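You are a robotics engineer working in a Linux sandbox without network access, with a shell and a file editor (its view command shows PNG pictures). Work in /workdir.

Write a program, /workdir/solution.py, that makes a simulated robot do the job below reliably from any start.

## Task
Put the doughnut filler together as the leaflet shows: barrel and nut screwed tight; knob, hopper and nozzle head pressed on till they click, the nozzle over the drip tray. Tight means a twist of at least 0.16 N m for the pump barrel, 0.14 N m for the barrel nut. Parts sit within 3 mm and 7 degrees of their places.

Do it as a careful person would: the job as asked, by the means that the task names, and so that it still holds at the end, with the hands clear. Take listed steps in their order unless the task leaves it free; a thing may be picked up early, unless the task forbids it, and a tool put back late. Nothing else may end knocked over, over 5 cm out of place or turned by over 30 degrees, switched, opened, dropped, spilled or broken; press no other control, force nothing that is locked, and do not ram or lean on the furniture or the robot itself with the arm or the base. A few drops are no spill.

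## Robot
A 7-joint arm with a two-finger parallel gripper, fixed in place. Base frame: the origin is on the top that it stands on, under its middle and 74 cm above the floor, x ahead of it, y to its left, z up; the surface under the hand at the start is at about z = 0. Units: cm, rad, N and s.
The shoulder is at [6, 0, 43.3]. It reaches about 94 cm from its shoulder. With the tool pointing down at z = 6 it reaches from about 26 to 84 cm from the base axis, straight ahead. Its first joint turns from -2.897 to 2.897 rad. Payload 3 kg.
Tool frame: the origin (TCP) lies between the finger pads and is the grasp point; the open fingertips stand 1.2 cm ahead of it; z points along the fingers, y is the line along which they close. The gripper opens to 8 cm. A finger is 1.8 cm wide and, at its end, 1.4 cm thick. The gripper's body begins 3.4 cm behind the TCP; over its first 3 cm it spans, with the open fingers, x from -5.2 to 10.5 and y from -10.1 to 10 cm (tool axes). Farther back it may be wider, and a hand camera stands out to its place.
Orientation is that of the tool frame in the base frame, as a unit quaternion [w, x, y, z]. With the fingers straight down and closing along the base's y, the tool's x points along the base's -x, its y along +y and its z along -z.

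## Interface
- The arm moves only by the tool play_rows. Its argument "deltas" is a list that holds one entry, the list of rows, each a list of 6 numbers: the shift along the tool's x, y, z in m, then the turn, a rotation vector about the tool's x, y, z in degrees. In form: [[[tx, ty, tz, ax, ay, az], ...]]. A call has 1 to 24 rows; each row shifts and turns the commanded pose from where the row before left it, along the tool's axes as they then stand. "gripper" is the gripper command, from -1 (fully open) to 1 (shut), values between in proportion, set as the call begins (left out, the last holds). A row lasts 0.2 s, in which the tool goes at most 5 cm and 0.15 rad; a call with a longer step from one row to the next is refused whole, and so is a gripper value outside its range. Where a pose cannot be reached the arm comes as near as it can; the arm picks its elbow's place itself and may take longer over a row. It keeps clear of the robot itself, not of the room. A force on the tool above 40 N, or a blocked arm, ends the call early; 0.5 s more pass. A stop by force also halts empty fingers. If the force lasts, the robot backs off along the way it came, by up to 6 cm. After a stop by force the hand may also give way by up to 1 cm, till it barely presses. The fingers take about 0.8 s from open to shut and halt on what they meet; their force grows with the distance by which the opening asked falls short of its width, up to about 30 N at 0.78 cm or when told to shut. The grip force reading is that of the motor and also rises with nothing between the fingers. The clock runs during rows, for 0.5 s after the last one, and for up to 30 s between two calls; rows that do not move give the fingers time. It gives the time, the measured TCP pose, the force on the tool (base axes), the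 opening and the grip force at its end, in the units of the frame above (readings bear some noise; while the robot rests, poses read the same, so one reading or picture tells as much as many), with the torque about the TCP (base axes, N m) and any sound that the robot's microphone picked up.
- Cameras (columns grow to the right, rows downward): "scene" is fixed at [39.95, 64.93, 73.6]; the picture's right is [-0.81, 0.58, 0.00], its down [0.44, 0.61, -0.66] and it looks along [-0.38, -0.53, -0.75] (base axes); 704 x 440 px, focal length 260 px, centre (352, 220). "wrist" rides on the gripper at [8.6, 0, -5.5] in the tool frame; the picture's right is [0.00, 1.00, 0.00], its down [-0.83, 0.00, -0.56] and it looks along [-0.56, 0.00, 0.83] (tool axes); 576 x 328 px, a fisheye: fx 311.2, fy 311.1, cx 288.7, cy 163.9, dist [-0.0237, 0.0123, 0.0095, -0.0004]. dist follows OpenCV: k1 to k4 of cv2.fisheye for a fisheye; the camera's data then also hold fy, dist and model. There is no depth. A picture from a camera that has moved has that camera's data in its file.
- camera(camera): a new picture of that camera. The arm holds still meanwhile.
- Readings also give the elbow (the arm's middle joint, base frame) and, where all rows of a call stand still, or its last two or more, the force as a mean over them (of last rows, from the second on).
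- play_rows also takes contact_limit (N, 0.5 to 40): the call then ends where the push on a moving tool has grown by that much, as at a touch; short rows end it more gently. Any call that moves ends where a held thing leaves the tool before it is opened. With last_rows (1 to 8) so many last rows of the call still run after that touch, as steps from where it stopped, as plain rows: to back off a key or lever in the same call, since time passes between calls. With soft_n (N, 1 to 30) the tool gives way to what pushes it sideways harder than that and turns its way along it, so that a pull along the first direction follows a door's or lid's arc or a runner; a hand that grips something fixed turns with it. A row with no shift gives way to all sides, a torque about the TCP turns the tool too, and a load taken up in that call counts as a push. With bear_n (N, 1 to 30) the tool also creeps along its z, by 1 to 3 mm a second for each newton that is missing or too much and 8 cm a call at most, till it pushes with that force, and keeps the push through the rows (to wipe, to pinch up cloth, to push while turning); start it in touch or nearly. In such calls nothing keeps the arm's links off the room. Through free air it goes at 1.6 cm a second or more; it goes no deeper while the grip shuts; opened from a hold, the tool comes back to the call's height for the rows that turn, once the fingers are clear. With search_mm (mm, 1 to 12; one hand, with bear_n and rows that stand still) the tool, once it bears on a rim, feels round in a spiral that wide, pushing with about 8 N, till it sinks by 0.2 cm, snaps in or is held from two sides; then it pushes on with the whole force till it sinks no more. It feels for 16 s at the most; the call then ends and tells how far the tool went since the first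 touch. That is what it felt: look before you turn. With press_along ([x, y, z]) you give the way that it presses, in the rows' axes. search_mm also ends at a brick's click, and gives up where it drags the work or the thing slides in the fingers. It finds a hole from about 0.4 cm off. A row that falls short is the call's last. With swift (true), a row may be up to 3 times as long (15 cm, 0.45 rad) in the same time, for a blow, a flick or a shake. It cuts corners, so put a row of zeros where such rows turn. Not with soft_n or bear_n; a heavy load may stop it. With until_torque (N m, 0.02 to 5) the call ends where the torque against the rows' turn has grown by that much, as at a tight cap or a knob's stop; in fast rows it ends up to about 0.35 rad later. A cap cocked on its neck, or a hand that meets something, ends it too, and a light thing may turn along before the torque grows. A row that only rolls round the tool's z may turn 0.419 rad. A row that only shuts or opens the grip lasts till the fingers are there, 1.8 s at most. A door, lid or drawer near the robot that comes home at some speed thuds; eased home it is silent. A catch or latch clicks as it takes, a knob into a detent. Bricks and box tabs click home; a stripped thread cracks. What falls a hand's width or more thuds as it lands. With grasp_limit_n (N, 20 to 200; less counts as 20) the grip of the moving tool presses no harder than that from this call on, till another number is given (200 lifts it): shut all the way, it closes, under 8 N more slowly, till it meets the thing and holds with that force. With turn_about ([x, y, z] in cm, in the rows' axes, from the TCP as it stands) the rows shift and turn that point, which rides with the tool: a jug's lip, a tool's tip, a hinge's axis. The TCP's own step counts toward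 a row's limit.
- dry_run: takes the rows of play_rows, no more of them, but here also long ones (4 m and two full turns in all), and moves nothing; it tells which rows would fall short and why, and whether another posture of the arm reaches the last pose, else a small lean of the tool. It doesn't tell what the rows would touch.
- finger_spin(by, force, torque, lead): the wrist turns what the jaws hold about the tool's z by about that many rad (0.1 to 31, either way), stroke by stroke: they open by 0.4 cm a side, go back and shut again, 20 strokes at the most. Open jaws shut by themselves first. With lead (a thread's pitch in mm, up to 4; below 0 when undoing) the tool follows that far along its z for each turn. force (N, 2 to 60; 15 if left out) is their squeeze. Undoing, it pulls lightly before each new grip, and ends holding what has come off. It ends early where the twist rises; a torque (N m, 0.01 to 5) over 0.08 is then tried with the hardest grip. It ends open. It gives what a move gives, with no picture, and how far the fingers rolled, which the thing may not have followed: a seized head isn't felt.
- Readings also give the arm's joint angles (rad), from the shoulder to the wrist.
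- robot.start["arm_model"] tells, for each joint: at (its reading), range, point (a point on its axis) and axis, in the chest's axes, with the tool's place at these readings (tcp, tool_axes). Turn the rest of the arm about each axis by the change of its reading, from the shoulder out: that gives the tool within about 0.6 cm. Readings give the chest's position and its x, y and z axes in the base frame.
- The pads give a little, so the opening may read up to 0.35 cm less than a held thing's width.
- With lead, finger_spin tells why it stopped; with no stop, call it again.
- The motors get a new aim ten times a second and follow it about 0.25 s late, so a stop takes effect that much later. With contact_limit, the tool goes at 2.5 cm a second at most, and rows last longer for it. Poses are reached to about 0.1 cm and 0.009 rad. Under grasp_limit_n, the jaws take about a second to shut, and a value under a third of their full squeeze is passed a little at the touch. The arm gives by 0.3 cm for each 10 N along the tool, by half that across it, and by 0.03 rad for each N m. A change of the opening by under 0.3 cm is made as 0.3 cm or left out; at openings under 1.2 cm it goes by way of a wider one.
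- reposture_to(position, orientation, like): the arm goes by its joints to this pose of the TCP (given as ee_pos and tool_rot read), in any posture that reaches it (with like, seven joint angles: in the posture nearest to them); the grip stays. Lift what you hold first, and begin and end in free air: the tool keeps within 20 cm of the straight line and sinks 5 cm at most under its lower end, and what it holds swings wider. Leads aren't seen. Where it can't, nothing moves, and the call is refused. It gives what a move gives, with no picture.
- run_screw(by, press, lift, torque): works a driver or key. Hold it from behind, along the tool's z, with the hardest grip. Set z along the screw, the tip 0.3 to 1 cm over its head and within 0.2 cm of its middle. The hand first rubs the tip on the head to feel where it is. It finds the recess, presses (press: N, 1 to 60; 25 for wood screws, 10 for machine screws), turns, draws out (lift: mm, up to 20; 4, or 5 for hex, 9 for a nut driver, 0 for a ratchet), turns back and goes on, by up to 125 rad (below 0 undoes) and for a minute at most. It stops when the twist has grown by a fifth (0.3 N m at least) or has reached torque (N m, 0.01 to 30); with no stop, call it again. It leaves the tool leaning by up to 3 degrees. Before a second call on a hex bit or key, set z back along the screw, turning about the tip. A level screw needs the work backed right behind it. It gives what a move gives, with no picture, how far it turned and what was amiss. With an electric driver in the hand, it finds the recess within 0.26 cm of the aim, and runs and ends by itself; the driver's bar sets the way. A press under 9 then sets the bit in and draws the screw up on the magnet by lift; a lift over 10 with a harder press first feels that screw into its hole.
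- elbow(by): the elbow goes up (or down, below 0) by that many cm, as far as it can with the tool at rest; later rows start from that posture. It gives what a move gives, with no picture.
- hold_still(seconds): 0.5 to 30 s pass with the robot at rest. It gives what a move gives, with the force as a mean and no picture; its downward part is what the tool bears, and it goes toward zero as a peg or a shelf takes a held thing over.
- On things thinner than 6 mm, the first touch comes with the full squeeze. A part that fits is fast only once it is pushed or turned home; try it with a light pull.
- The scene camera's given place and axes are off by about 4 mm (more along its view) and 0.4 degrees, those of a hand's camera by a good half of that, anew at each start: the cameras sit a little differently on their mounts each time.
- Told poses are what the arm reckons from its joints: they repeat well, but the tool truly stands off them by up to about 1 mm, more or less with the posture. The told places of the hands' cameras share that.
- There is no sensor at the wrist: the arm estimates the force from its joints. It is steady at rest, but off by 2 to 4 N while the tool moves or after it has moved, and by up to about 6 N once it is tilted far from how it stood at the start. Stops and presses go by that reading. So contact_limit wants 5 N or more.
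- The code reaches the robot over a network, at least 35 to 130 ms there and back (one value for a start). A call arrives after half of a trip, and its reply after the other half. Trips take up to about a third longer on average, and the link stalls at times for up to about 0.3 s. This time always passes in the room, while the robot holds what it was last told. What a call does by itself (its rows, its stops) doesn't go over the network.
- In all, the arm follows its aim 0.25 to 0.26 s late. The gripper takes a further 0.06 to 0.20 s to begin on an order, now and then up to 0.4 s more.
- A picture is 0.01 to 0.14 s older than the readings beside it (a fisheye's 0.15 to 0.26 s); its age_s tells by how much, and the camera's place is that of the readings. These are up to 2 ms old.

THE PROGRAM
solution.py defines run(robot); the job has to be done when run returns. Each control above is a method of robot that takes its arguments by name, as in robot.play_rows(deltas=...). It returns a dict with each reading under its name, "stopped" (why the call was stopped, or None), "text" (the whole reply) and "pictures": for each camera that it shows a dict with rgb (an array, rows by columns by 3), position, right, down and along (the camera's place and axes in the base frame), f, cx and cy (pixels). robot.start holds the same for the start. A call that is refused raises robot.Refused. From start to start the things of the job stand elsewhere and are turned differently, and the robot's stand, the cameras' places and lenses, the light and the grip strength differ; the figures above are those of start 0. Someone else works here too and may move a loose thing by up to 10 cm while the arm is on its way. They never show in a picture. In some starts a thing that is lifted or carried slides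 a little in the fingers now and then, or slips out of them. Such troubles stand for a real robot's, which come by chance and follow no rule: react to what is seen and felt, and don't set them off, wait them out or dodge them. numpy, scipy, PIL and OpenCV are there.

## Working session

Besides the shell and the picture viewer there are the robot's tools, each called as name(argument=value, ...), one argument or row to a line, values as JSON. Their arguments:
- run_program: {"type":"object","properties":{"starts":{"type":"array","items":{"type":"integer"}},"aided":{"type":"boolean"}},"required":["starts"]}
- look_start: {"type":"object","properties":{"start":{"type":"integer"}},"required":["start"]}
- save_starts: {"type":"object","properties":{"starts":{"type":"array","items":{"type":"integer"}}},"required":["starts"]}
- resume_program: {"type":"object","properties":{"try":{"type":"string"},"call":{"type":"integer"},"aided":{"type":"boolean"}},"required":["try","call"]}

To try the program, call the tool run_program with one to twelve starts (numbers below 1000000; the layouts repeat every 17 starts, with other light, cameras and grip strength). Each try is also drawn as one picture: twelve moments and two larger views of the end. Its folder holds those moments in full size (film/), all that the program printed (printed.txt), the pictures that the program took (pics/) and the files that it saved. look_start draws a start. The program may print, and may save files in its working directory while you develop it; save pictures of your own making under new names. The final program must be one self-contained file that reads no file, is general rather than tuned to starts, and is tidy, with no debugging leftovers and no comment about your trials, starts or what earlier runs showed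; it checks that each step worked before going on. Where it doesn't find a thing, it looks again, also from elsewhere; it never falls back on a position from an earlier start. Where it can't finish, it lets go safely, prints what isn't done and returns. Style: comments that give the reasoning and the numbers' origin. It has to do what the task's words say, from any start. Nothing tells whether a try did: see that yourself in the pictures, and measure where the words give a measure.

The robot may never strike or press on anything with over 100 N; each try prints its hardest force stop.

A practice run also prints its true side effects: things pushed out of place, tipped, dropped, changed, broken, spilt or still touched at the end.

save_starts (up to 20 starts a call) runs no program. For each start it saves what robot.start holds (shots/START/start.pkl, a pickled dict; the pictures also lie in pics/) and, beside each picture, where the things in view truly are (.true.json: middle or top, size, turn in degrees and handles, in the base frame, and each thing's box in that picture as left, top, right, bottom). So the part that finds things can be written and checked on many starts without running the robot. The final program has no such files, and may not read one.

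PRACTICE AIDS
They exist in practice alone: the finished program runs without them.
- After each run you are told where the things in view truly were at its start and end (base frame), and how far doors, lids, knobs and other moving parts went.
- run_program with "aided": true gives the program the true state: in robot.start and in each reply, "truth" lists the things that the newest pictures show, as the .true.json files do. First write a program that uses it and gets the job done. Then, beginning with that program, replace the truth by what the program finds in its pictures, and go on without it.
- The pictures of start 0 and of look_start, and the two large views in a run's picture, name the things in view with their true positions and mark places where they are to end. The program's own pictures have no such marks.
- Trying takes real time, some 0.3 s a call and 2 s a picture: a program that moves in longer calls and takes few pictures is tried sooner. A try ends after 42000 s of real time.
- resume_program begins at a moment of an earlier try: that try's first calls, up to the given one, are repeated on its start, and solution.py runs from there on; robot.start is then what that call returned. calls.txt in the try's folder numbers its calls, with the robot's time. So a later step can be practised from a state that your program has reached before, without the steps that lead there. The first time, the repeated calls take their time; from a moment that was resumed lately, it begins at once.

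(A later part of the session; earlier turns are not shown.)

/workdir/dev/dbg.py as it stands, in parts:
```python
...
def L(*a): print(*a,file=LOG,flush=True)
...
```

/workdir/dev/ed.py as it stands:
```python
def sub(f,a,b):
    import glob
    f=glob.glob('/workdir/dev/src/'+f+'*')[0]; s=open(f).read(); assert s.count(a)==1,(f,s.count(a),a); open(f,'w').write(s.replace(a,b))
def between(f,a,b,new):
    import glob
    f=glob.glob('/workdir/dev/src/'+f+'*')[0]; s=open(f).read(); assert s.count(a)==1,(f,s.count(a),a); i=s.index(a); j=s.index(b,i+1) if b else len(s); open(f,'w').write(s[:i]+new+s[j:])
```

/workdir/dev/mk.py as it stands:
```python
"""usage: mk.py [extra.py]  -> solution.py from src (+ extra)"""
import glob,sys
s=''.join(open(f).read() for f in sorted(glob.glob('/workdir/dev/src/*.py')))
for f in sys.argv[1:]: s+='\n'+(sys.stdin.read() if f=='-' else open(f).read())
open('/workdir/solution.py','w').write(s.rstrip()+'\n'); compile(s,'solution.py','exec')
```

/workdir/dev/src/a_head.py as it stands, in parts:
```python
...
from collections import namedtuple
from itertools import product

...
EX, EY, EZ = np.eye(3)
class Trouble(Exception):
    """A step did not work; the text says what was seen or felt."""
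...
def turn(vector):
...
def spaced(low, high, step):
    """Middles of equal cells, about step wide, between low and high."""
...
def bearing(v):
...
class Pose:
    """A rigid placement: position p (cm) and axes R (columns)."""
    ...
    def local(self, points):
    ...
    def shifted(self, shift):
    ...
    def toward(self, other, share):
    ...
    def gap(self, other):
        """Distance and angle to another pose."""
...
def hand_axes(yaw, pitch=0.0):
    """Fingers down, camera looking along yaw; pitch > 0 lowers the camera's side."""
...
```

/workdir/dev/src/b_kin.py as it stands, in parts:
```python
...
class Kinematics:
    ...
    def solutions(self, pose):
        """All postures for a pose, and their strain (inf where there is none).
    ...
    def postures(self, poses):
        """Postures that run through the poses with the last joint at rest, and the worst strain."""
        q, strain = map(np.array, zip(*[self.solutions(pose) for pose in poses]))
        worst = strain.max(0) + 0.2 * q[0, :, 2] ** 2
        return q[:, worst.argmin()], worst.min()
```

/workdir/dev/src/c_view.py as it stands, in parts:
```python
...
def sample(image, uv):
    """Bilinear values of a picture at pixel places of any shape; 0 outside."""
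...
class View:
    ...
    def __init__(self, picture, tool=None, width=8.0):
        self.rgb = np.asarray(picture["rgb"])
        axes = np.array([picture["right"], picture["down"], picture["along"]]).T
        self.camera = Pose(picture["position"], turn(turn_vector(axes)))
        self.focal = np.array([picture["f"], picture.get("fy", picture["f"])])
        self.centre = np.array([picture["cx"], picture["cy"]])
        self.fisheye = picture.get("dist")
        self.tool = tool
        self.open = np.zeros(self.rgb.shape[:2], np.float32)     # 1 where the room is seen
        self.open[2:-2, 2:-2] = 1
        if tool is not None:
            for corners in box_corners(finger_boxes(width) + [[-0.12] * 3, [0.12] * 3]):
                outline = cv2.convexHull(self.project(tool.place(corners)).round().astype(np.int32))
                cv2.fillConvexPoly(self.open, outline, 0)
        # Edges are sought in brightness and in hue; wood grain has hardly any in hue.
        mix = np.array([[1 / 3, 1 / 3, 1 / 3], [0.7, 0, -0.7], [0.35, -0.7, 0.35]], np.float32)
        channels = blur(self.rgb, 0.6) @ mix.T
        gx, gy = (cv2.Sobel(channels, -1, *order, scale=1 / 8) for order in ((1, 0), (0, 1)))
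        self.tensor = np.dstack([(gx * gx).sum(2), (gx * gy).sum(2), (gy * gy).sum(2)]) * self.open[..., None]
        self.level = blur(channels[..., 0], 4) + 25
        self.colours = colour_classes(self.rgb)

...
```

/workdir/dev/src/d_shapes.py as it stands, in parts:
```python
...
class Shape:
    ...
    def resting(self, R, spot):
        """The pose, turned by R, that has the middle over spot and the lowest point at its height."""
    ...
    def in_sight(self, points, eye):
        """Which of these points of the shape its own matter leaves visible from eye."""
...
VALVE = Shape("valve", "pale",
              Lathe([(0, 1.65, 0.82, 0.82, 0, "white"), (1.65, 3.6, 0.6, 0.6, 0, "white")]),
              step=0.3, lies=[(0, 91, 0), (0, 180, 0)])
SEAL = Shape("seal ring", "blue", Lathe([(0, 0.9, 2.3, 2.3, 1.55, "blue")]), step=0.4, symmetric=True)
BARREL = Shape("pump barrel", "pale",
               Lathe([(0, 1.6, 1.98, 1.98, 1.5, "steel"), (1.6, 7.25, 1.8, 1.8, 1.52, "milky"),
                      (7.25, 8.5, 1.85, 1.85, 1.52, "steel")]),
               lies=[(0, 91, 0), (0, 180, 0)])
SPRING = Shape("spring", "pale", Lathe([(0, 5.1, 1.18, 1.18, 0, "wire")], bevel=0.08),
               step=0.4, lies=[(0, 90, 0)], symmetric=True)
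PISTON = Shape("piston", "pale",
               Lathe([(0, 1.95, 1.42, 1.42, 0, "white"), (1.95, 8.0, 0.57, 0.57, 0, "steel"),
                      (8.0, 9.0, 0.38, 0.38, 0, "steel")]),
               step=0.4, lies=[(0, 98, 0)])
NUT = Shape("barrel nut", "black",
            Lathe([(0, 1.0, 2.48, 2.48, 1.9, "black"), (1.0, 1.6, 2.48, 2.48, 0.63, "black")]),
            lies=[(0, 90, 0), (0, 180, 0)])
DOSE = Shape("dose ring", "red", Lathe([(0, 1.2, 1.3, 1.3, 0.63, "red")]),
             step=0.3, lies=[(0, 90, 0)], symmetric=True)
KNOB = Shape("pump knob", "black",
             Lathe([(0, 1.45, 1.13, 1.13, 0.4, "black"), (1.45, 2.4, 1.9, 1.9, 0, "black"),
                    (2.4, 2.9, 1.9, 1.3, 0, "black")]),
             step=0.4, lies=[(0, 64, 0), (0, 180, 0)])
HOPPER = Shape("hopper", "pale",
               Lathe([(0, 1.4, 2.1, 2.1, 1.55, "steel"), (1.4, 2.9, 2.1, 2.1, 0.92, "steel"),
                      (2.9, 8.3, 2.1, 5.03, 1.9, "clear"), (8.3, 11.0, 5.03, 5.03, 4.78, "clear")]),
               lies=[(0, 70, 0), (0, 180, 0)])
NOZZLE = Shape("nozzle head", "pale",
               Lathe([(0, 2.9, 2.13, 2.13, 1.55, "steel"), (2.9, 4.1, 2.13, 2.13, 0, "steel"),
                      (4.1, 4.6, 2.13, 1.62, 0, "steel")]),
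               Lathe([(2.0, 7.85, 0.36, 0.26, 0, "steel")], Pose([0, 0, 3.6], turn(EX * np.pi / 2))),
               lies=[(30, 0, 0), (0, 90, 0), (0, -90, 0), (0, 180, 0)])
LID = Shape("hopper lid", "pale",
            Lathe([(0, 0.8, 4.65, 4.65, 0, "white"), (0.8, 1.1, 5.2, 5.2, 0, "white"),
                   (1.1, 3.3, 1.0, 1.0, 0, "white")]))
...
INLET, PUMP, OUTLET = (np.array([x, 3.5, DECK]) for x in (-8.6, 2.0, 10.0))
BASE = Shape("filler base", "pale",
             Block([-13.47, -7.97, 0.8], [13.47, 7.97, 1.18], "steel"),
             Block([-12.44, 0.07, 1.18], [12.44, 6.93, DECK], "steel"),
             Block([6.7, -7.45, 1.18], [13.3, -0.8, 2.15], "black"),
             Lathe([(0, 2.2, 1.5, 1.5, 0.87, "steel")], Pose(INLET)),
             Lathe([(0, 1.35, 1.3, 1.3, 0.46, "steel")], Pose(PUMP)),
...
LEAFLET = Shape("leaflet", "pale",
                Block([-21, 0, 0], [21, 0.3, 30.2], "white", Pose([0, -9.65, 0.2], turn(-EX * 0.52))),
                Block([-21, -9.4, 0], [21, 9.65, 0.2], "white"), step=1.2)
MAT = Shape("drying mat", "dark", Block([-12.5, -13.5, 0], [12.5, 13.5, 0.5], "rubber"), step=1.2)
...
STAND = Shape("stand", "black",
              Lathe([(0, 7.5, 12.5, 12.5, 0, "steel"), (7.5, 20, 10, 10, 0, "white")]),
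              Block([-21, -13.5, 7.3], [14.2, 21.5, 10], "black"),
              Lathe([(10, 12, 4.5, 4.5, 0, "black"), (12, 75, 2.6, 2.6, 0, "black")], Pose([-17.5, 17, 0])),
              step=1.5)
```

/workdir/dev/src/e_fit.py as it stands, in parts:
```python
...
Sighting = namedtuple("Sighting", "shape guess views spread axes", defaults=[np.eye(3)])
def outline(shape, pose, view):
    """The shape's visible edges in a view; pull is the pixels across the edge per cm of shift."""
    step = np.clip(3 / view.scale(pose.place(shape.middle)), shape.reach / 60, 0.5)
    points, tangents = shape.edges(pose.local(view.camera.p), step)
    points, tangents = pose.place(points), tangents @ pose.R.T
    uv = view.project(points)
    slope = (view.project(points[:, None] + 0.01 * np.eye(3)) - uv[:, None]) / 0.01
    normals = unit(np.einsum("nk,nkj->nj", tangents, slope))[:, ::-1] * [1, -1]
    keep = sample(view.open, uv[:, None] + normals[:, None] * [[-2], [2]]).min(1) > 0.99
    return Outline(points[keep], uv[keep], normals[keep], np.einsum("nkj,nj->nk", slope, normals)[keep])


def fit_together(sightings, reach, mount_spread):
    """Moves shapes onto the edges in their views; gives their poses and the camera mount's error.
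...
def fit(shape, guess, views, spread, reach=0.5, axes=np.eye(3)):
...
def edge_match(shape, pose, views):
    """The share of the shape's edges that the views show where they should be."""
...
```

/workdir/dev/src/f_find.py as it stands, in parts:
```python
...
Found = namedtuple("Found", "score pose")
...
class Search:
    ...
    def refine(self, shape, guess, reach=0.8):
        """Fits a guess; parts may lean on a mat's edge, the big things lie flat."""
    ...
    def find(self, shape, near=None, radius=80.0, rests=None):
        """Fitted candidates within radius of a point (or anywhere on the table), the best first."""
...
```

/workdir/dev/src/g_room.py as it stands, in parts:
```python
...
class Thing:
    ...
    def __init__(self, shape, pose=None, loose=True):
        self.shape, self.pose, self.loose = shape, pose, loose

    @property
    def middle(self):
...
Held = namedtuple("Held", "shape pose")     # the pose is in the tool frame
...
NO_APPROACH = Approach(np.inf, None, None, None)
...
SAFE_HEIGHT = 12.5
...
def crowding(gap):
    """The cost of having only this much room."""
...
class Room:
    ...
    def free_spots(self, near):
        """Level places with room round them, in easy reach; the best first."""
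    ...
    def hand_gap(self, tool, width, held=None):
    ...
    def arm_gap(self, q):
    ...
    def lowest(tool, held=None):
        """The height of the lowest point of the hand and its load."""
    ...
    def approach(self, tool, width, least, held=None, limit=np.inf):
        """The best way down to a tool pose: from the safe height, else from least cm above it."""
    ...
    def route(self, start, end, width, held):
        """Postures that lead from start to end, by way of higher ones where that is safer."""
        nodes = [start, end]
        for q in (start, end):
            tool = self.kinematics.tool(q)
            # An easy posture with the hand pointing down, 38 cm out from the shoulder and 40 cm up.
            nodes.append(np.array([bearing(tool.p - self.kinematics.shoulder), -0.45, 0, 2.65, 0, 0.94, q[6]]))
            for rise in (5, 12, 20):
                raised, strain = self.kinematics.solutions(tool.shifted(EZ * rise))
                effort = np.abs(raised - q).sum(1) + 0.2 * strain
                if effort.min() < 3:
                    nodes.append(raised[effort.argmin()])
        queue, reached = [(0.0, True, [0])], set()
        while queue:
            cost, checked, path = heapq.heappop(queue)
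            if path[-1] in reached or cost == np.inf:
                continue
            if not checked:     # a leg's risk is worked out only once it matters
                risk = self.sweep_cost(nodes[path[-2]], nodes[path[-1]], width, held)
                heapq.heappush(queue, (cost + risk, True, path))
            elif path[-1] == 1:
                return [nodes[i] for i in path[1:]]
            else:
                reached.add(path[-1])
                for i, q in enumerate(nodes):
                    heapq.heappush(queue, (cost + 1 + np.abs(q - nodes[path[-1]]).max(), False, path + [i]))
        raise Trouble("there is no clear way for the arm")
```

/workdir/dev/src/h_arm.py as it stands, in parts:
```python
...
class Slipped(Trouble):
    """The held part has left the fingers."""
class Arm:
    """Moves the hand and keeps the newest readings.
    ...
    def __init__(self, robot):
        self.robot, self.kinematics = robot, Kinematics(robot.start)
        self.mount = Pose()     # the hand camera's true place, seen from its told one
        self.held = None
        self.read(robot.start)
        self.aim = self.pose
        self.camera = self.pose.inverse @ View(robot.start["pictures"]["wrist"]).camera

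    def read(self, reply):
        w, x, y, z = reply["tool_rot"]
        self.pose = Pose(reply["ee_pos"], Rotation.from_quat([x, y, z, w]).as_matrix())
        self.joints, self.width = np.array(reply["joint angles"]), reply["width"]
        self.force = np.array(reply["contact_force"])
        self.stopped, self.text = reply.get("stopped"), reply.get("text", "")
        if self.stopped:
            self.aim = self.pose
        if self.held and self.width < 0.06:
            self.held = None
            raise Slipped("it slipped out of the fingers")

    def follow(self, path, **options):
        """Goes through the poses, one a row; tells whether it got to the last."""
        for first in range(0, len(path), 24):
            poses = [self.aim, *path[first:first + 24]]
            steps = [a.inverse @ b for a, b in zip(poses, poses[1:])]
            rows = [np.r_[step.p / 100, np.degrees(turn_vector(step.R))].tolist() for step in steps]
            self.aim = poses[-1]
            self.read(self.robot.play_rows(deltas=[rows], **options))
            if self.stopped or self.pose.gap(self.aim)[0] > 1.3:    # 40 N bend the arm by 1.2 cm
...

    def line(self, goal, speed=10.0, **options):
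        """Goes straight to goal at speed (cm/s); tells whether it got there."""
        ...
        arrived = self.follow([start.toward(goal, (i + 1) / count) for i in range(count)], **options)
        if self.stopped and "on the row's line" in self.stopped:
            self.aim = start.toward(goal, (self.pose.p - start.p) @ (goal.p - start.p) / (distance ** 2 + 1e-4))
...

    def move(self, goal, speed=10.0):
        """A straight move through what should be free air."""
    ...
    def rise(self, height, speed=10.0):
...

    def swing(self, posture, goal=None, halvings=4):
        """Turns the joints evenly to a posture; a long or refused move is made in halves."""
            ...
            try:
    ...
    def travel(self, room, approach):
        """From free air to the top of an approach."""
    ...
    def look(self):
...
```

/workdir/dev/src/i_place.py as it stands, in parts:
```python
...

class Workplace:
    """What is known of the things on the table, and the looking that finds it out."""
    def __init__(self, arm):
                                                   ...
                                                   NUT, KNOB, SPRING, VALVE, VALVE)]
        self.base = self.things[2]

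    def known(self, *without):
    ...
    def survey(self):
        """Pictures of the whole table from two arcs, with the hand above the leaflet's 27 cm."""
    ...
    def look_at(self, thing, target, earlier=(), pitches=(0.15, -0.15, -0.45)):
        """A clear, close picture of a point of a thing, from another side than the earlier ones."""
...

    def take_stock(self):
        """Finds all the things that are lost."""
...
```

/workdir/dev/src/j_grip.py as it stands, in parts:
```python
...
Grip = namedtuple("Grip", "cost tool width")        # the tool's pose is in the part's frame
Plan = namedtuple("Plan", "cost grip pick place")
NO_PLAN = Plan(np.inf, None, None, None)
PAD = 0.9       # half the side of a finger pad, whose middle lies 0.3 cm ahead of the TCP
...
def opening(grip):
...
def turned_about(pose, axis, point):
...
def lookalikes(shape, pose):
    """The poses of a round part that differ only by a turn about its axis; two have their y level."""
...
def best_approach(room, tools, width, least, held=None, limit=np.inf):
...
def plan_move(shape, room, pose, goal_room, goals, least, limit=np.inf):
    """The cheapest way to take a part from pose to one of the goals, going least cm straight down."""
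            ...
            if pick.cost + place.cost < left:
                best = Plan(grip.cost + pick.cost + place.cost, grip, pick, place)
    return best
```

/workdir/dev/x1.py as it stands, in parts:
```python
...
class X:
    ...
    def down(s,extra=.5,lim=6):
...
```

```bash
cd /workdir && cp -r dev/src dev/src_old1 && python3 - <<'E'
import sys; sys.path.insert(0,'dev')
from ed import *
sub('c_','''        self.tool = tool
''','''        self.screens = []       # things that may stand in the line of sight
''')
sub('e_','''    keep = sample(view.open, uv[:, None] + normals[:, None] * [[-2], [2]]).min(1) > 0.99
''','''    keep = sample(view.open, uv[:, None] + normals[:, None] * [[-2], [2]]).min(1) > 0.99
    for screen in view.screens:
        keep &= screen.shape.in_sight(screen.pose.local(points), screen.pose.local(view.camera.p))
''')
sub('b_','''        return q[:, worst.argmin()], worst.min()
''','''        return q[:, worst.argmin()], worst.min()

    def nearest(self, q, pose):
        """The posture for a pose that is most like q, and its strain."""
        options, strain = self.solutions(pose)
        best = np.argmin(np.linalg.norm(options - q, axis=1) + 0.1 * strain)
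        return options[best], strain[best]
''')
sub('g_','''                raised, strain = self.kinematics.solutions(tool.shifted(EZ * rise))
                effort = np.abs(raised - q).sum(1) + 0.2 * strain
                if effort.min() < 3:
                    nodes.append(raised[effort.argmin()])
''','''                raised, strain = self.kinematics.nearest(q, tool.shifted(EZ * rise))
                if np.linalg.norm(raised - q) + 0.1 * strain < 2:
                    nodes.append(raised)
''')
sub('h_','''        self.held = None
        self.read(robot.start)''','''        self.held, self.heard = None, ""
        self.read(robot.start)''')
between('h_','''        self.force = np.array(reply["contact_force"])''','''    def follow''','''        self.twist, self.stopped = reply["moment"][2], reply.get("stopped") or ""
        self.heard += str(reply.get("heard", ""))
        if self.stopped:
            self.aim = self.pose
        if self.held and (self.width < 0.06 or "left the tool" in self.stopped):
            self.held = None
            raise Slipped("it slipped out of the fingers")

''')
sub('h_','''if self.stopped and "on the row's line" in self.stopped:''','''if "on the row's line" in self.stopped:''')
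sub('h_','''    def swing(self''','''    def feel_round(self):
        """Bears down lightly and feels for the opening that the held part has missed."""
        self.read(self.robot.play_rows(deltas=[[[0.0] * 6] * 5], bear_n=10, search_mm=5,
                                       press_along=(-self.pose.R[2]).tolist()))
        self.aim = self.pose

    def swing(self''')
between('i_','''    def take_stock''',None,'''    def identify(self, things, views):
        """Looks for these things all over the table."""
        for thing in things:
            thing.pose = None
        for thing in things:
            thing.leads = self.search(views, thing).find(thing.shape)
            thing.pose = thing.leads[0].pose if thing.leads else None

    def take_stock(self):
        views = self.survey()
        self.identify([t for t in self.things if t.shape in (LEAFLET, BASE, MAT)], views)
        if not self.base.pose:
            raise Trouble("the filler base is nowhere to be seen")
        self.measure_base()
        for view in views:
            view.camera = view.camera @ self.arm.mount
        self.identify(self.loose(), views)
        for thing in self.loose():
            if not thing.leads or thing.leads[0].score < SURE:
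                self.locate(thing)

    def measure_base(self):
        """Fits the base and the camera's true place on the hand: views from all sides must agree."""
        base, before, views = self.base, self.base.pose, []
        for i in range(6):
            port = base.pose.place((INLET, PUMP, OUTLET)[i % 3])
            views.append(self.look_at(base, port, views, (0.2, -0.1) if i % 2 else (-0.3, 0)))
            views[-1].screens = self.fitted
        for reach in (0.8, 0.3):
            flat = Pose(base.pose.p * [1, 1, 0], turn(EZ * bearing(base.pose.R[:, 0])))
            sighting = Sighting(BASE, flat, views, [0.5, 0.5, 0.005, 1e-4, 1e-4, 0.03])
            (base.pose,), error = fit_together([sighting], reach, [0.3] * 3 + [0.005] * 3)
            self.arm.mount = self.arm.mount @ error
            for view in views:
                view.camera = view.camera @ error
        for thing in self.fitted:
            thing.pose = base.pose @ before.inverse @ thing.pose

    def settled(self, shape, pose, views):
        """The pose fitted anew; a part that all but stands upright is known to stand flat."""
        if pose.tilt > 0.06:
            return fit(shape, pose, views, [0.2, 0.2, 0.1, 0.03, 0.03, 0.1], 0.2)
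        ground = self.room().ground(pose.place(shape.cloud[shape.cloud[:, 2] == 0]))
        height = min(set(ground), key=lambda z: abs(z - pose.p[2]))
        flat = Pose([*pose.place(shape.middle)[:2], height], swing(pose.axis, EZ) @ pose.R)
        return fit(shape, flat, views, [0.2, 0.2, 0.002, 1e-4, 1e-4, 0.1], 0.2)

    def inspect(self, thing, guess, again=True):
        """The part's best fit in close pictures of a place, taken from three sides."""
        shape, views = thing.shape, []
        target = guess.place(shape.middle)
        for _ in range(3):
            views.append(self.look_at(thing, target, views))
        search = self.search(views, thing)
        found = [search.refine(shape, guess), *search.find(shape, target, 2 + shape.reach / 3)]
        if max(f.score for f in found) < SURE:
            found += search.find(shape, target, 14)
        best = max(found, key=lambda f: f.score + 0.05 * (f.pose.tilt < 0.35))
        if again and np.linalg.norm(best.pose.place(shape.middle) - target) > 3 and best.score > LIKELY / 2:
            return self.inspect(thing, best.pose, again=False)
        return Found(best.score, self.settled(shape, best.pose, views))

    def locate(self, thing):
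        """Finds a part exactly: where it was last seen, else at other likely places, else anywhere."""
        for attempt in range(3):
            if attempt or not thing.pose:
                self.identify(self.loose(), self.survey())
            best, visited = Found(0.0, None), []
            for guess in filter(None, [thing.pose] + [lead.pose for lead in thing.leads]):
                place = guess.place(thing.shape.middle)
                if best.score < SURE and len(visited) < 3 and all(np.linalg.norm(place - p) > 5 for p in visited):
                    visited.append(place)
                    best = max(best, self.inspect(thing, guess), key=lambda f: f.score)
            thing.leads = []
            if best.score > LIKELY:
                thing.pose = best.pose
                return
        raise Trouble("it is nowhere to be seen")

    def offset(self, thing, view):
        """How far (cm) from its pose a view shows a thing; infinite if it is not there."""
        view.screens = [t for t in self.known(thing) if t.shape is not MAT and t.shape is not STAND]
        pose = fit(thing.shape, thing.pose, [view], [0.3, 0.3, 0.01, 0.003, 0.003, 0.02], 0.4)
        if edge_match(thing.shape, pose, [view]) < 0.25:
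            return np.inf
        return np.linalg.norm(pose.place(thing.shape.middle) - thing.middle)


''')
sub('i_','''class Workplace:''','''# Scores of a fit: bare table and wrong things stay under LIKELY, a clear sight is above SURE.
LIKELY, SURE = 0.33, 0.5


class Workplace:''')
sub('i_','''        self.base = self.things[2]
''','''        self.base, self.fitted = self.things[2], []

    def loose(self):
        return [t for t in self.things if t.loose]
''')
sub('g_','''        self.shape, self.pose, self.loose = shape, pose, loose
''','''        self.shape, self.pose, self.loose = shape, pose, loose
        self.leads = []     # places where it may be, not yet looked at closely
''')
open('dev/src/k_job.py','w').write('''# ------------------------------------------------------------ moving parts

def resting_poses(shape, rest, spot):
    poses = turned_about(shape.resting(rest, spot), EZ, spot)
    if abs(rest[2, 2]) > 0.99:
        return poses
    return [p for pose in poses[::2] for p in lookalikes(shape, pose)[::12]]


class Handler:
    """Takes parts up, carries them and sets them down."""

    def __init__(self, arm, work):
        self.arm, self.work = arm, work
        self.thing = None       # the part last taken up

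    def pick(self, thing, plan):
        arm, shape, grip, way = self.arm, thing.shape, plan.grip, plan.pick
        arm.grip(opening(grip), grasp_limit_n=200)
        arm.travel(self.work.room(), way)
        for stop in (way.tool.shifted(EZ * 3), way.tool):
            if self.work.offset(thing, arm.look()) > 0.4:
                raise Trouble("it is no longer where it was seen")
            if not arm.line(stop, contact_limit=10) and arm.pose.gap(stop)[0] > 0.25:
                raise Trouble("the hand did not get down to it")
        # A full grip would squash a seal ring oval; 3 mm under its size holds it with about 1 N.
        arm.grip(grip.width - 0.3 if shape is SEAL else 0)
        if arm.width < 0.1 or abs(arm.width - grip.width) > 0.45:
            raise Trouble(f"the fingers shut to {arm.width:.2f} cm, not {grip.width} cm")
        arm.held = Held(shape, arm.pose.inverse @ way.tool @ grip.tool.inverse)
        self.thing, thing.pose = thing, None
        self.gripped = self.in_hand()
        arm.move(way.top)

    def in_hand(self):
        arm = self.arm
        view = arm.look()
        return view

    def carry(self, way, goal, height):
        """Brings the held part to height cm above goal; gives the tool's pose that puts it there."""
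        arm = self.arm
        arm.travel(self.work.room(), way)
        arm.move(way.tool.shifted(EZ * height))
        self.in_hand()
        return goal @ arm.held.pose.inverse

    def release(self, pose, way):
        arm = self.arm
        arm.held, self.thing.pose = None, pose
        arm.grip(arm.width + 1.1)
        arm.rise(max(4, way.top.p[2] - arm.aim.p[2]))

    def set_down(self, way, goal):
        tool = self.carry(way, goal, 2.0)
        self.arm.move(tool.shifted(EZ * 1.5))
        self.arm.line(tool.shifted(-EZ * 0.4), 1.0, contact_limit=5)
        self.release(goal, way)

    def stage(self, thing, rests):
        """A plan that puts the part on a free spot, in the first of these rests that can be had."""
        room = self.work.room(thing)
        spots = list(islice(room.free_spots(thing.middle), 3))
        for rest, spot in product(rests, spots):
            plan = plan_move(thing.shape, room, thing.pose, room, resting_poses(thing.shape, rest, spot), 4)
            if plan.grip:
                return plan
        return NO_PLAN

    def fetch(self, thing, seat, height):
        """Takes a part up so that it can go straight down onto its seat from height cm above.

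        One that lies, or stands awkwardly, is first stood up on a free spot: it is then seen
        and held more exactly.
        """
        shape, work = thing.shape, self.work
        goals = turned_about(seat, EZ, seat.p) if shape.round else [seat]
        for _ in range(5):
            work.locate(thing)
            room, goal_room = work.room(thing), work.room(thing, work=seat.p)
            plan = direct = plan_move(shape, room, thing.pose, goal_room, goals, height)
            if direct.cost > 2.5:
                aside = self.stage(thing, shape.rests[:1])
                if aside.cost < direct.cost + 2 and plan_move(shape, room, aside.goal, goal_room, goals, height,
                                                              direct.cost - 2).grip:
                    plan = aside
            if not plan.grip:
                plan = self.stage(thing, shape.rests[1:])
            if not plan.grip:
                raise Trouble("there is no way to take hold of it")
            self.pick(thing, plan)
            if plan is direct:
                return plan
            self.set_down(plan.place, plan.goal)
        raise Trouble("it could not be stood up")

    def retreat(self):
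        """After trouble: puts a held part aside, and brings the open hand up into free air."""
        arm, room = self.arm, self.work.room()
        if not arm.held:
            arm.grip(arm.width + 1.1)
        near = [t for t in self.work.fitted if np.linalg.norm((t.pose.p - arm.pose.p)[:2]) < 6]
        top = max([SAFE_HEIGHT] + [t.pose.p[2] + t.shape.height + 1 for t in near])
        arm.line(arm.aim.shifted(EZ * max(0.5, top - room.lowest(arm.aim, arm.held))), contact_limit=25)
        if arm.held:
            shape, in_hand = arm.held
            for rest, spot in product(shape.rests, islice(room.free_spots(arm.pose.p), 3)):
                tools = [pose @ in_hand.inverse for pose in resting_poses(shape, rest, spot)]
                way = best_approach(room, tools, arm.width + 1, 4, arm.held)
                if way.tool:
                    return self.set_down(way, way.tool @ in_hand)


# ------------------------------------------------------------------ the job

# Heights (cm) of a part's underside: at which it clears what it goes onto, under which it has
# surely entered, down to which the fingers take it, and at its seat.
Step = namedtuple("Step", "shape port clear entered lowest seat")
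STEPS = [Step(VALVE, INLET, 7.4, 6.3, 5.2, 5.2), Step(VALVE, OUTLET, 7.4, 6.3, 5.2, 5.2),
         Step(SEAL, INLET, 8.8, 7.9, 7.0, 5.2), Step(SEAL, OUTLET, 8.8, 7.9, 7.0, 5.2),
         Step(BARREL, PUMP, 6.55, 6.2, 5.85, 5.25), Step(SPRING, PUMP, 13.75, 12.0, 10.9, 6.45),
         Step(PISTON, PUMP, 13.75, 12.3, 11.5, 11.5), Step(NUT, PUMP, 20.5, 14.2, 13.3, 12.7),
         Step(DOSE, PUMP, 20.5, 18.0, 16.9, 14.3), Step(KNOB, PUMP, 20.5, 20.1, 19.65, 19.5),
         Step(HOPPER, INLET, 8.8, 6.9, 6.3, 6.1), Step(NOZZLE, OUTLET, 8.8, 7.1, 6.8, 6.1),
         Step(LID, INLET, 17.1, 16.7, 16.3, 16.3)]
PITCH, THREAD = 0.2, 6 * np.pi      # both threads take three turns of 2 mm


class Job:
    """Fits the parts, one step after the other."""

    def __init__(self, robot):
        self.arm = Arm(robot)
        self.work = Workplace(self.arm)
        self.handler = Handler(self.arm, self.work)

    def seat(self, step):
        return self.work.base.pose @ Pose([*step.port[:2], step.seat])

    def insert(self, step, thing):
        """Puts the part on its port as far as it goes in the fingers, and lets go."""
        arm = self.arm
        goal = self.seat(step).shifted(EZ * (step.lowest - step.seat))
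        height = step.clear + 1.2 - step.lowest
        plan = self.handler.fetch(thing, goal, height)
        tool = self.handler.carry(plan.place, plan.goal, height)
        arm.move(tool.shifted(EZ * height))
        for feels_left in (2, 1, 0):
            arm.line(arm.aim.shifted(EZ * (tool.p[2] - 0.4 - arm.aim.p[2])), 1.2, contact_limit=6)
            if arm.pose.p[2] - tool.p[2] < step.entered - step.lowest:
                break
            if not feels_left:
                raise Trouble(f"it stuck {arm.pose.p[2] - tool.p[2]:.1f} cm too high")
            arm.feel_round()
        if step.shape in (KNOB, NOZZLE) and "snap" not in arm.heard:
            arm.line(arm.aim.shifted(-EZ * 2), 0.5, contact_limit=25)
        self.handler.release(self.seat(step), plan.place)

    def reach(self, seat, height, width, leans=(0.0,)):
        """Brings the fingertips, opened to width, to this height over a seat."""
        room, best = self.work.room(work=seat.p), NO_APPROACH
        for lean in leans:
            tool = Pose([*seat.p[:2], height], hand_axes(0, lean)) @ Pose([-PAD * np.sign(lean), 0, -1.2])
            way = best_approach(room, turned_about(tool, EZ, seat.p), width, 2.5, limit=best.cost - 8 * abs(lean))
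            best = way if way.tool and way.cost < best.cost - 8 * abs(lean) else best
        if not best.tool:
            raise Trouble("the hand cannot get over it")
        self.arm.grip(width)
        self.arm.travel(self.work.room(), best)
        self.arm.move(best.tool)
        return best

    def press(self, seat, top, width, force):
        """Pushes down with the fingertips from 1 cm over top; gives the height that they got to."""
        arm = self.arm
        way = self.reach(seat, top + 1, width, (0.0, 0.15, -0.15, 0.3, -0.3))
        arm.line(way.tool.shifted(-EZ * 4), 0.8, contact_limit=force)
        reached = top + 1 + arm.pose.p[2] - way.tool.p[2]
        arm.move(way.top)
        return reached

    def screw_barrel(self, seat):
        arm = self.arm
        way = self.reach(seat, seat.p[2] + 6.7, 5.2)
        for _ in range(3):
            arm.read(arm.robot.finger_spin(by=THREAD + 3, force=20, torque=0.4, lead=10 * PITCH))
            arm.aim = arm.pose
            if arm.stopped:
                break
        tight = "torque asked for" in arm.stopped
        arm.grip(5.2)
        arm.rise(way.top.p[2] - arm.aim.p[2])
        if not tight:
            raise Trouble("it did not get tight")

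    def nut_stroke(self, seat):
        """The widest easy turn of a hand that leans 43 degrees to pass the piston rod."""
        room, kinematics = self.work.room(work=seat.p), self.arm.kinematics
        least, best = np.inf, None
        for first in spaced(0, 2 * np.pi, 0.25):
            poses = [Pose(seat.p + EZ * (1.15 - 0.035 * angle), hand_axes(first - angle, -0.75)) @ Pose([0, 0, -0.3])
                     for angle in np.arange(25) * 0.1]
            way = room.approach(poses[0], 6.2, 3)
            q, worst = way.posture, way.cost
            for count, pose in enumerate(poses):
                if worst >= least:
                    break
                before, (q, strain) = q, kinematics.nearest(q, pose)
                jump = np.inf if count and np.abs(q - before).max() > 0.3 else 0
                worst = max(worst, strain + jump + crowding(min(room.hand_gap(pose, 6.2), room.arm_gap(q))))
                if count > 3 and worst + 30 / count < least:
                    least, best = worst + 30 / count, (way, poses[:count + 1])
        if not best:
            raise Trouble("there is no room to turn it")
        return best

    def screw_nut(self, seat):
        arm = self.arm
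        way, stroke = self.nut_stroke(seat)
        arm.grip(6.2)
        arm.travel(self.work.room(), way)
        arm.move(way.tool)
        turned, tight = 0.0, False
        while not tight and turned < 2 * THREAD:
            arm.grip(0, grasp_limit_n=20)
            if abs(arm.width - 4.9) > 0.4:
                raise Trouble("it is not between the fingers")
            slack, at = arm.twist, 0
            quick = int(np.clip((THREAD - 1.2 - turned) / 0.1, 0, len(stroke) - 1))
            if quick:
                arm.follow(stroke[1:quick + 1])
                at = quick
            while at < len(stroke) - 1 and arm.twist - slack < 0.35:
                arm.move(stroke[int(at)].toward(stroke[int(at) + 1], at % 1 + 0.5))
                at += 0.5
            wound = arm.twist
            arm.grip(6.2)
            tight, turned = wound - arm.twist > 0.28, turned + 0.1 * at
            arm.follow(stroke[int(at)::-1])
        arm.move(way.top)
        if not tight:
            raise Trouble("it did not get tight")

    def fasten(self, step):
        seat, shape = self.seat(step), step.shape
        if shape is SEAL:
            # The fingertips pass the 3 cm stub by 2 mm and ride on the ring.
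            if self.press(seat, step.clear, 3.4, 25) > step.seat + shape.height + 0.25:
                raise Trouble("it did not go down its stub")
        elif shape is BARREL:
            self.screw_barrel(seat)
        elif shape is NUT:
            self.screw_nut(seat)
        elif shape in (KNOB, HOPPER, NOZZLE):
            for force in (22, 32):
                if "snap" not in self.arm.heard:
                    self.press(seat, step.lowest + shape.height, 8 if shape is HOPPER else 0, force)
            if "snap" not in self.arm.heard:
                raise Trouble("it did not click")

    def fit_part(self, step):
        work = self.work
        thing = min((t for t in work.loose() if t.shape is step.shape), key=lambda t: t.pose.tilt if t.pose else 4)
        self.arm.heard = ""
        self.insert(step, thing)
        work.offset(thing, work.look_at(thing, thing.middle))
        self.fasten(step)
        if step.shape in (SEAL, BARREL, NUT, HOPPER):
            work.offset(thing, work.look_at(thing, thing.middle))
        thing.loose = False
        work.fitted.append(thing)

    def assemble(self):
        self.arm.rise(max(0, 32 - self.arm.aim.p[2]))
        self.work.take_stock()
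        for step in STEPS:
            for tries_left in range(4, -1, -1):
                try:
                    self.fit_part(step)
                    break
                except Trouble as trouble:
                    print(f"{step.shape.name}: {trouble}")
                    if isinstance(trouble, Slipped):
                        self.handler.thing.pose = Pose(self.arm.pose.p * [1, 1, 0])
                    self.handler.retreat()
                    if not tries_left:
                        return


def run(robot):
    Job(robot).assemble()
''')
sub('j_','''Plan = namedtuple("Plan", "cost grip pick place")
NO_PLAN = Plan(np.inf, None, None, None)''','''Plan = namedtuple("Plan", "cost grip pick place goal")
NO_PLAN = Plan(np.inf, None, None, None, None)''')
sub('j_','grip, pick, place)','grip, pick, place, place.tool @ held.pose)')
sub('a_','import product','import islice, product')
E
cat > dev/trace.py <<'E'
import sys,traceback,builtins
JOB=None
def print(*a,**k):
    if 'file' in k: builtins.print(*a,**k)
    else: L('!!',SPY.n,*a)
def after(cls,name,fn):
    f=getattr(cls,name)
    def g(s,*a,**k):
        o=f(s,*a,**k); fn(s,o,*a,**k); return o
    setattr(cls,name,g)
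def TT(shape,pose):
    o=[t for t in SPY.truth if t['name']==shape.name]
    if not o or pose is None: return 'T-'
    c=pose.place((shape.cloud.min(0)+shape.cloud.max(0))/2); t=min(o,key=lambda t:np.linalg.norm(c-t['centre'])); return f"err{c-t['centre']} tilt{np.degrees(pose.tilt):.0f}/{t['tilt']}"
def _look(s,o):
    fr=sys._getframe(2); names=[]
    while fr and len(names)<4:
        if fr.f_code.co_name not in('g','<listcomp>'): names.append(fr.f_code.co_name)
        fr=fr.f_back
    PICS[-1].update(tag=names[names[0]=='look_at'],step=SPY.step,mount=(s.mount.p,s.mount.R),held=s.held and (s.held.shape.name,s.held.pose.p,s.held.pose.R),things=[(t.shape.name,t.pose and (t.pose.p,t.pose.R),t.loose) for t in JOB.work.things])
after(Arm,'look',_look)
after(Workplace,'measure_base',lambda s,o:L('base',TT(BASE,s.base.pose),np.degrees(bearing(s.base.pose.R[:,0])).round(1),'mount',s.arm.mount.p))
after(Workplace,'identify',lambda s,o,th,v:L('ident',[(t.shape.name[-4:],int(100*t.leads[0].score) if t.leads else None) for t in th]))
after(Workplace,'inspect',lambda s,o,t,g,again=0:L(' insp',SPY.n,len(PICS)-1,t.shape.name,f'{o.score:.2f}',o.pose.place(t.shape.middle),TT(t.shape,o.pose)))
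after(Workplace,'offset',lambda s,o,t,v:L('  off',len(PICS)-1,t.shape.name,f'{o:.2f}',TT(t.shape,t.pose)))
after(Handler,'pick',lambda s,o,t,p:L(' pick',SPY.n,f'lean{np.degrees(np.pi-p.grip.tool.tilt):.0f} cost {p.grip.cost:.1f} {p.pick.cost:.1f} {p.place.cost:.1f} w{s.arm.width} to',p.goal.p))
after(Handler,'in_hand',lambda s,o:L('  hand',len(PICS)-1,TT(s.arm.held.shape,s.arm.pose@s.arm.held.pose)))
after(Arm,'feel_round',lambda s,o:L('  feel',SPY.n,SPY.line))
after(Job,'press',lambda s,o,*a:L('  press',SPY.n,f'{o:.2f}',s.arm.heard))
after(Job,'nut_stroke',lambda s,o,*a:L('  stroke',SPY.n,len(o[1]),f'{o[0].cost:.1f}'))
_rel=Handler.release
def rel(s,*a): L('  rel',SPY.n,(s.arm.pose@s.arm.held.pose).p,SPY.o['contact_force'],s.arm.heard); return _rel(s,*a)
Handler.release=rel
_fp=Job.fit_part
def fp(s,step,*a): SPY.step=[i for i,x in enumerate(STEPS) if x is step][0]; L('==',SPY.n,step.shape.name,SPY.o['clock']); return _fp(s,step,*a)
Job.fit_part=fp
def job(r):
    global JOB
    r.step=-1; JOB=Job(r)
    try: JOB.assemble(); L('END',len(JOB.work.fitted),r.n,r.o['clock'])
    except Exception: L('CRASH',traceback.format_exc()[-900:])
E
python3 dev/mk.py dev/dbg.py dev/trace.py
```

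```text
(no output)
```

run_program(
  starts=[3],
  aided=true,
)

```text
start 3: the program ran to its end; ended at 766 s after 511 calls; force stops 0; side effects: none; picture: runs/018_start3/film.png
truly, at the start (base frame, cm): filler base middle [38.2, 3.6, 3.7], turned -54.0 degrees; valve middle [42.0, 18.7, 1.8], turned -143.0 degrees; seal ring middle [8.4, 38.8, 0.8], turned 121.0 degrees; valve middle [72.2, -25.8, 1.8], turned 176.0 degrees; seal ring middle [39.2, 33.1, 0.5], turned 56.0 degrees; hopper lid middle [76.8, -16.5, 2.2], turned -154.0 degrees; spring middle [47.9, 21.0, 2.6], turned -156.0 degrees; piston middle [29.7, -13.7, 4.5], turned 114.0 degrees; dose ring middle [52.9, -24.0, 1.0], turned -67.0 degrees; hopper middle [50.5, 36.5, 5.5], turned -36.0 degrees; nozzle head middle [21.1, 34.7, 2.8], turned -146.0 degrees; pump barrel middle [62.2, -16.5, 2.5], turned 40.0 degrees; barrel nut middle [54.2, -13.0, 1.3], turned -21.0 degrees; pump knob middle [24.1, 46.8, 1.5], turned 36.0 degrees; drying mat middle [62.6, -13.8, 0.3], turned -45.0 degrees
truly, at the end (base frame, cm): filler base middle [38.2, 3.6, 3.7], turned -54.0 degrees; valve middle [35.9, 12.7, 7.0], turned -167.0 degrees; seal ring middle [46.9, -2.3, 5.8], turned -84.0 degrees; valve middle [46.8, -2.3, 7.0], turned -168.0 degrees; seal ring middle [36.0, 12.7, 5.7], turned -117.0 degrees; hopper lid middle [76.8, -16.5, 2.2], turned -154.0 degrees; spring middle [47.9, 21.0, 2.6], turned -156.0 degrees; piston middle [29.7, -13.7, 4.5], turned 114.0 degrees; dose ring middle [52.9, -24.0, 1.0], turned -67.0 degrees; hopper middle [50.5, 36.5, 5.5], turned -36.0 degrees; nozzle head middle [21.1, 34.7, 2.8], turned -146.0 degrees; pump barrel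 middle [62.2, -16.5, 2.5], turned 40.0 degrees; barrel nut middle [54.2, -13.0, 1.3], turned -21.0 degrees; pump knob middle [24.1, 46.8, 1.5], turned 36.0 degrees; drying mat middle [62.6, -13.8, 0.3], turned -45.0 degrees
```

```bash
cd /workdir; ./lg 150
```

```text
ident [('flet', 77), ('base', 77), (' mat', 78), (' mat', 77)]
base err[-0.03  0.12  0.4 ] tilt0/0 -54.0 mount [0.04 0.18 0.32]
ident [(' lid', 86), ('pper', 68), ('rrel', 57), ('ring', 83), ('ring', 75), ('ring', 86), ('head', 57), ('ston', 77), (' nut', 42), ('knob', 56), ('r
 insp 48 21 barrel nut 0.57 [ 54.21 -13.     1.3 ] err[ 0. -0. -0.] tilt0/0
== 48 valve 75.4
 insp 54 24 valve 0.78 [42.03 18.78  1.8 ] err[0.02 0.08 0.  ] tilt0/0
  off 25 valve 0.03 err[0.02 0.08 0.  ] tilt0/0
  off 26 valve 0.17 err[0.02 0.08 0.  ] tilt0/0
  hand 27 err[ 0.03 -0.01  0.  ] tilt0/0
 pick 63 lean10 cost 0.4 0.2 0.3 w1.09 to [35.95 12.74  5.2 ]
  hand 28 err[ 0.06 -0.01 -0.07] tilt0/0
  rel 68 [35.94 12.72  5.19] [-0.3, -0.7, -0.1] 
  off 29 valve 0.17 err[ 0.04  0.04 -0.  ] tilt0/0
== 72 valve 110.4
 insp 78 32 valve 0.82 [ 72.23 -25.9    1.8 ] err[ 0.02 -0.1   0.  ] tilt0/0
  off 33 valve 0.08 err[ 0.02 -0.1   0.  ] tilt0/0
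  off 34 valve 0.10 err[ 0.02 -0.1   0.  ] tilt0/0
  hand 35 err[ 0.03 -0.1   0.  ] tilt0/0
 pick 87 lean0 cost 0.0 0.0 0.0 w1.06 to [46.87 -2.32  5.2 ]
  hand 36 err[0.15 0.02 0.1 ] tilt0/0
  rel 92 [46.88 -2.36  5.28] [-1.6, 0.5, 0.4] 
  off 37 valve 0.05 err[ 0.07 -0.01 -0.  ] tilt0/0
== 96 seal ring 146.3
 insp 102 40 seal ring 0.83 [39.28 33.15  0.45] err[ 0.08  0.05 -0.05] tilt0/0
  off 41 seal ring 0.05 err[ 0.08  0.05 -0.05] tilt0/0
  off 42 seal ring 0.19 err[ 0.08  0.05 -0.05] tilt0/0
!! 110 seal ring: the fingers shut to 4.11 cm, not 4.6 cm
== 112 seal ring 179.1
 insp 119 45 seal ring 0.83 [39.29 33.19  0.45] err[-0.01  0.09 -0.05] tilt0/0
  off 46 seal ring 0.08 err[-0.01  0.09 -0.05] tilt0/0
  off 47 seal ring 0.18 err[-0.01  0.09 -0.05] tilt0/0
  hand 48 err[ 0.09 -0.01 -0.05] tilt0/0
 pick 129 lean10 cost 0.4 0.2 0.2 w4.35 to [35.95 12.74  7.  ]
  hand 49 err[-0.    0.1   0.06] tilt0/0
  rel 134 [36.01 12.76  6.84] [-0.4, 0.8, 4.6] 
  off 50 seal ring 0.62 err[-0.05  0.04 -1.65] tilt0/0
  press 144 6.16 
  off 51 seal ring 0.02 err[-0.05  0.04 -0.05] tilt0/0
== 146 seal ring 241.4
 insp 152 54 seal ring 0.89 [ 8.37 38.87  0.83] err[-0.03  0.07  0.03] tilt8/8
  off 55 seal ring 0.10 err[-0.03  0.07  0.03] tilt8/8
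  off 56 seal ring 0.05 err[-0.03  0.07  0.03] tilt8/8
  hand 57 err[-0.13  0.07  0.03] tilt8/8
 pick 161 lean0 cost 0.0 0.0 0.0 w4.29 to [46.87 -2.32  7.  ]
  hand 58 err[ 0.14 -0.07  0.06] tilt0/1
  rel 166 [46.93 -2.32  6.93] [1.5, -0.2, 0.6] 
  off 59 seal ring 0.57 err[ 0.07 -0.12 -1.75] tilt0/0
  press 176 6.35 
!! 176 seal ring: it did not go down its stub
== 178 seal ring 292.4
 insp 184 62 seal ring 0.00 [47.   -2.39  5.65] err[ 0.1  -0.09 -0.15] tilt0/0
ident [(' lid', 85), ('pper', 68), ('rrel', 55), ('ring', None), ('ring', 86), ('head', 57), ('ston', 77), (' nut', 41), ('knob', 57), ('ring', 64)]
ident [(' lid', 85), ('pper', 67), ('rrel', 54), ('ring', None), ('ring', 88), ('head', 55), ('ston', 74), (' nut', 43), ('knob', 56), ('ring', 65)]
!! 242 seal ring: it is nowhere to be seen
== 244 seal ring 391.5
ident [(' lid', 85), ('pper', 67), ('rrel', 54), ('ring', None), ('ring', 85), ('head', 58), ('ston', 77), (' nut', 41), ('knob', 58), ('ring', 62)]
ident [(' lid', 87), ('pper', 68), ('rrel', 57), ('ring', None), ('ring', 85), ('head', 58), ('ston', 76), (' nut', 43), ('knob', 56), ('ring', 63)]
ident [(' lid', 86), ('pper', 68), ('rrel', 55), ('ring', None), ('ring', 84), ('head', 55), ('ston', 75), (' nut', 41), ('knob', 58), ('ring', 65)]
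!! 331 seal ring: it is nowhere to be seen
== 333 seal ring 518.0
ident [(' lid', 87), ('pper', 67), ('rrel', 56), ('ring', None), ('ring', 85), ('head', 58), ('ston', 77), (' nut', 22), ('knob', 18), ('ring', 65)]
ident [(' lid', 87), ('pper', 67), ('rrel', 57), ('ring', None), ('ring', 87), ('head', 58), ('ston', 75), (' nut', 22), ('knob', 57), ('ring', 65)]
ident [(' lid', 85), ('pper', 67), ('rrel', 55), ('ring', None), ('ring', 86), ('head', 56), ('ston', 74), (' nut', 42), ('knob', 56), ('ring', 64)]
!! 420 seal ring: it is nowhere to be seen
== 422 seal ring 642.1
ident [(' lid', 87), ('pper', 67), ('rrel', 57), ('ring', None), ('ring', 87), ('head', 57), ('ston', 77), (' nut', 41), ('knob', 56), ('ring', 66)]
ident [(' lid', 86), ('pper', 67), ('rrel', 56), ('ring', None), ('ring', 88), ('head', 58), ('ston', 78), (' nut', 43), ('knob', 55), ('ring', 63)]
ident [(' lid', 85), ('pper', 66), ('rrel', 58), ('ring', None), ('ring', 86), ('head', 56), ('ston', 77), (' nut', 22), ('knob', 56), ('ring', 68)]
!! 509 seal ring: it is nowhere to be seen
END 3 511 765.9
511 765.9 s play_rows
```

```bash
cd /workdir && cat > al <<'E'
#!/bin/bash
# al run from to
d=$(ls -d /workdir/runs/$1* | tail -1); awk -v a=$2 -v b=$3 '$1>=a && $1<=b' $d/all.txt | sed -e 's/ (the readings are from after the stop)//; s/, /,/g; s/contact_limit/cl/; s/play_r //' | if [ -z "$4" ]; then sed 's/ q \[.*//'; else cat; fi | cut -c1-230
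E
chmod +x al; ./al 018 109 110; ./al 018 142 143;  ./al 018 174 175
```

```text
109 {'cl': 10} t171.3 p[39.24,33.06,1.5] F[-0.3,0.5,-0.3] Mz-0.19 w6.43/0  
110 {'gripper': -0.07499999999999996} t172.7 p[39.24,33.06,1.52] F[-0.6,0.3,-0.4] Mz-0.22 w4.11/1  
142 {'cl': 25} t236.7 p[35.97,12.75,7.37] F[-1.1,1.6,7.9] Mz-0.19 w3.38/0  
143 {'cl': 25} t237.4 p[35.97,12.75,7.36] F[-0.4,2.7,11.7] Mz-0.25 w3.38/0  
174 {'cl': 25} t288.4 p[47.03,-2.36,7.67] F[-0.6,0.8,13.8] Mz-0.31 w3.43/0  
175 {'cl': 25} t289.2 p[47.03,-2.36,7.55] F[-0.9,0.7,13.8] Mz-0.34 w3.43/0  
```

```bash
cd /workdir && ./al 018 173 173;  python3 dev/mk.py dev/dbg.py - <<'E'
def job(r):
    def P(n,d,**k):
        o=r.play_rows(deltas=[[[0,0,d/100,0,0,0]]*n],**k); L(k,r.line); return o
    o=P(24,.154,contact_limit=25); L(o['text'][:700])
    P(3,-1); P(12,.2,contact_limit=25);P(2,.1,contact_limit=25);P(2,.1);P(2,.1);P(2,.1); P(1,-1); P(3,0,bear_n=25); P(3,0,bear_n=30)
E
```

```text
173  t283.1 p[46.93,-2.27,10.99] F[-0.2,0.8,-0.8] Mz-0.17 w3.43/0  
```

resume_program(
  try="018_start3",
  call=173,
)

```text
start 3: the program ran to its end; ended at 300 s after 10 calls; force stops 0; side effects: filler seal is still touched; picture: runs/019_start3/film.png
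truly, at the start (base frame, cm): filler base middle [38.2, 3.6, 3.7], turned -54.0 degrees; valve middle [42.0, 18.7, 1.8], turned -143.0 degrees; seal ring middle [8.4, 38.8, 0.8], turned 121.0 degrees; valve middle [72.2, -25.8, 1.8], turned 176.0 degrees; seal ring middle [39.2, 33.1, 0.5], turned 56.0 degrees; hopper lid middle [76.8, -16.5, 2.2], turned -154.0 degrees; spring middle [47.9, 21.0, 2.6], turned -156.0 degrees; piston middle [29.7, -13.7, 4.5], turned 114.0 degrees; dose ring middle [52.9, -24.0, 1.0], turned -67.0 degrees; hopper middle [50.5, 36.5, 5.5], turned -36.0 degrees; nozzle head middle [21.1, 34.7, 2.8], turned -146.0 degrees; pump barrel middle [62.2, -16.5, 2.5], turned 40.0 degrees; barrel nut middle [54.2, -13.0, 1.3], turned -21.0 degrees; pump knob middle [24.1, 46.8, 1.5], turned 36.0 degrees; drying mat middle [62.6, -13.8, 0.3], turned -45.0 degrees
truly, at the end (base frame, cm): filler base middle [38.2, 3.6, 3.7], turned -54.0 degrees; valve middle [35.9, 12.7, 7.0], turned -167.0 degrees; seal ring middle [46.9, -2.3, 5.6], turned -84.0 degrees; valve middle [46.8, -2.3, 7.0], turned -168.0 degrees; seal ring middle [36.0, 12.7, 5.7], turned -117.0 degrees; hopper lid middle [76.8, -16.5, 2.2], turned -154.0 degrees; spring middle [47.9, 21.0, 2.6], turned -156.0 degrees; piston middle [29.7, -13.7, 4.5], turned 114.0 degrees; dose ring middle [52.9, -24.0, 1.0], turned -67.0 degrees; hopper middle [50.5, 36.5, 5.5], turned -36.0 degrees; nozzle head middle [21.1, 34.7, 2.8], turned -146.0 degrees; pump barrel middle [62.2, -16.5, 2.5], turned 40.0 degrees; barrel nut middle [54.2, -13.0, 1.3], turned -21.0 degrees; pump knob middle [24.1, 46.8, 1.5], turned 36.0 degrees; drying mat middle [62.6, -13.8, 0.3], turned -45.0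 degrees; leaflet middle [79.4, 6.4, 13.3], turned -46.0 degrees
```

```bash
cd /workdir && ./lg 220
```

```text
{'contact_limit': 25} t288.4 p[47.02, -2.35, 7.93] F[-0.6, 0.3, 14.4] Mz-0.21 w3.43/0  
clock: 288.4
ee_pos: [47.02, -2.35, 7.93]
tool_rot: [0.002, -0.002, 1.0, 0.0]
contact_force: [-0.6, 0.3, 14.4]
moment: [0.05, 0.09, -0.21]
width: 3.43
grasp_force: 0.0
joint angles: [-0.059, 0.517, 0.0, 2.594, -0.007, 0.028, -0.054]
elbow: [28.68, -1.3, 66.71]
joints allow a turn about the tool's z of: [2.967, -4.538]
chest position: [-0.03, 0.0, 43.29]
chest axes: [[1.0, 0.0, 0.0002], [0.0, 1.0, 0.0], [-0.0002, 0.0, 1.0]]
{} t289.6 p[46.86, -2.35, 10.38] F[0.8, 0.4, -1.2] Mz-0.46 w3.43/0  
{'contact_limit': 25} t292.6 p[46.85, -2.31, 8.03] F[0.6, 1.9, 1.1] Mz-0.25 w3.43/0  
{'contact_limit': 25} t293.6 p[46.89, -2.32, 7.93] F[-0.7, 1.9, 4.8] Mz-0.24 w3.43/0  
{} t294.6 p[46.89, -2.32, 7.93] F[-2.6, 2.1, 10.2] Mz-0.22 w3.43/0  
{} t295.5 p[46.89, -2.32, 7.92] F[-4.3, 2.1, 15.8] Mz-0.23 w3.43/0  
{} t296.5 p[46.9, -2.34, 7.78] F[-5.0, 2.1, 17.0] Mz-0.19 w3.43/0  
{} t297.3 p[46.87, -2.33, 8.18] F[0.6, 1.7, -0.1] Mz-0.27 w3.43/0  
{'bear_n': 25} t298.5 p[46.89, -2.37, 7.44] F[-3.5, -0.6, 15.9] Mz-0.2 w3.43/0  
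{'bear_n': 30} t299.6 p[46.88, -2.34, 7.36] F[-7.1, -0.1, 29.2] Mz-0.18 w3.43/0  
183 299.6 s play_rows
```

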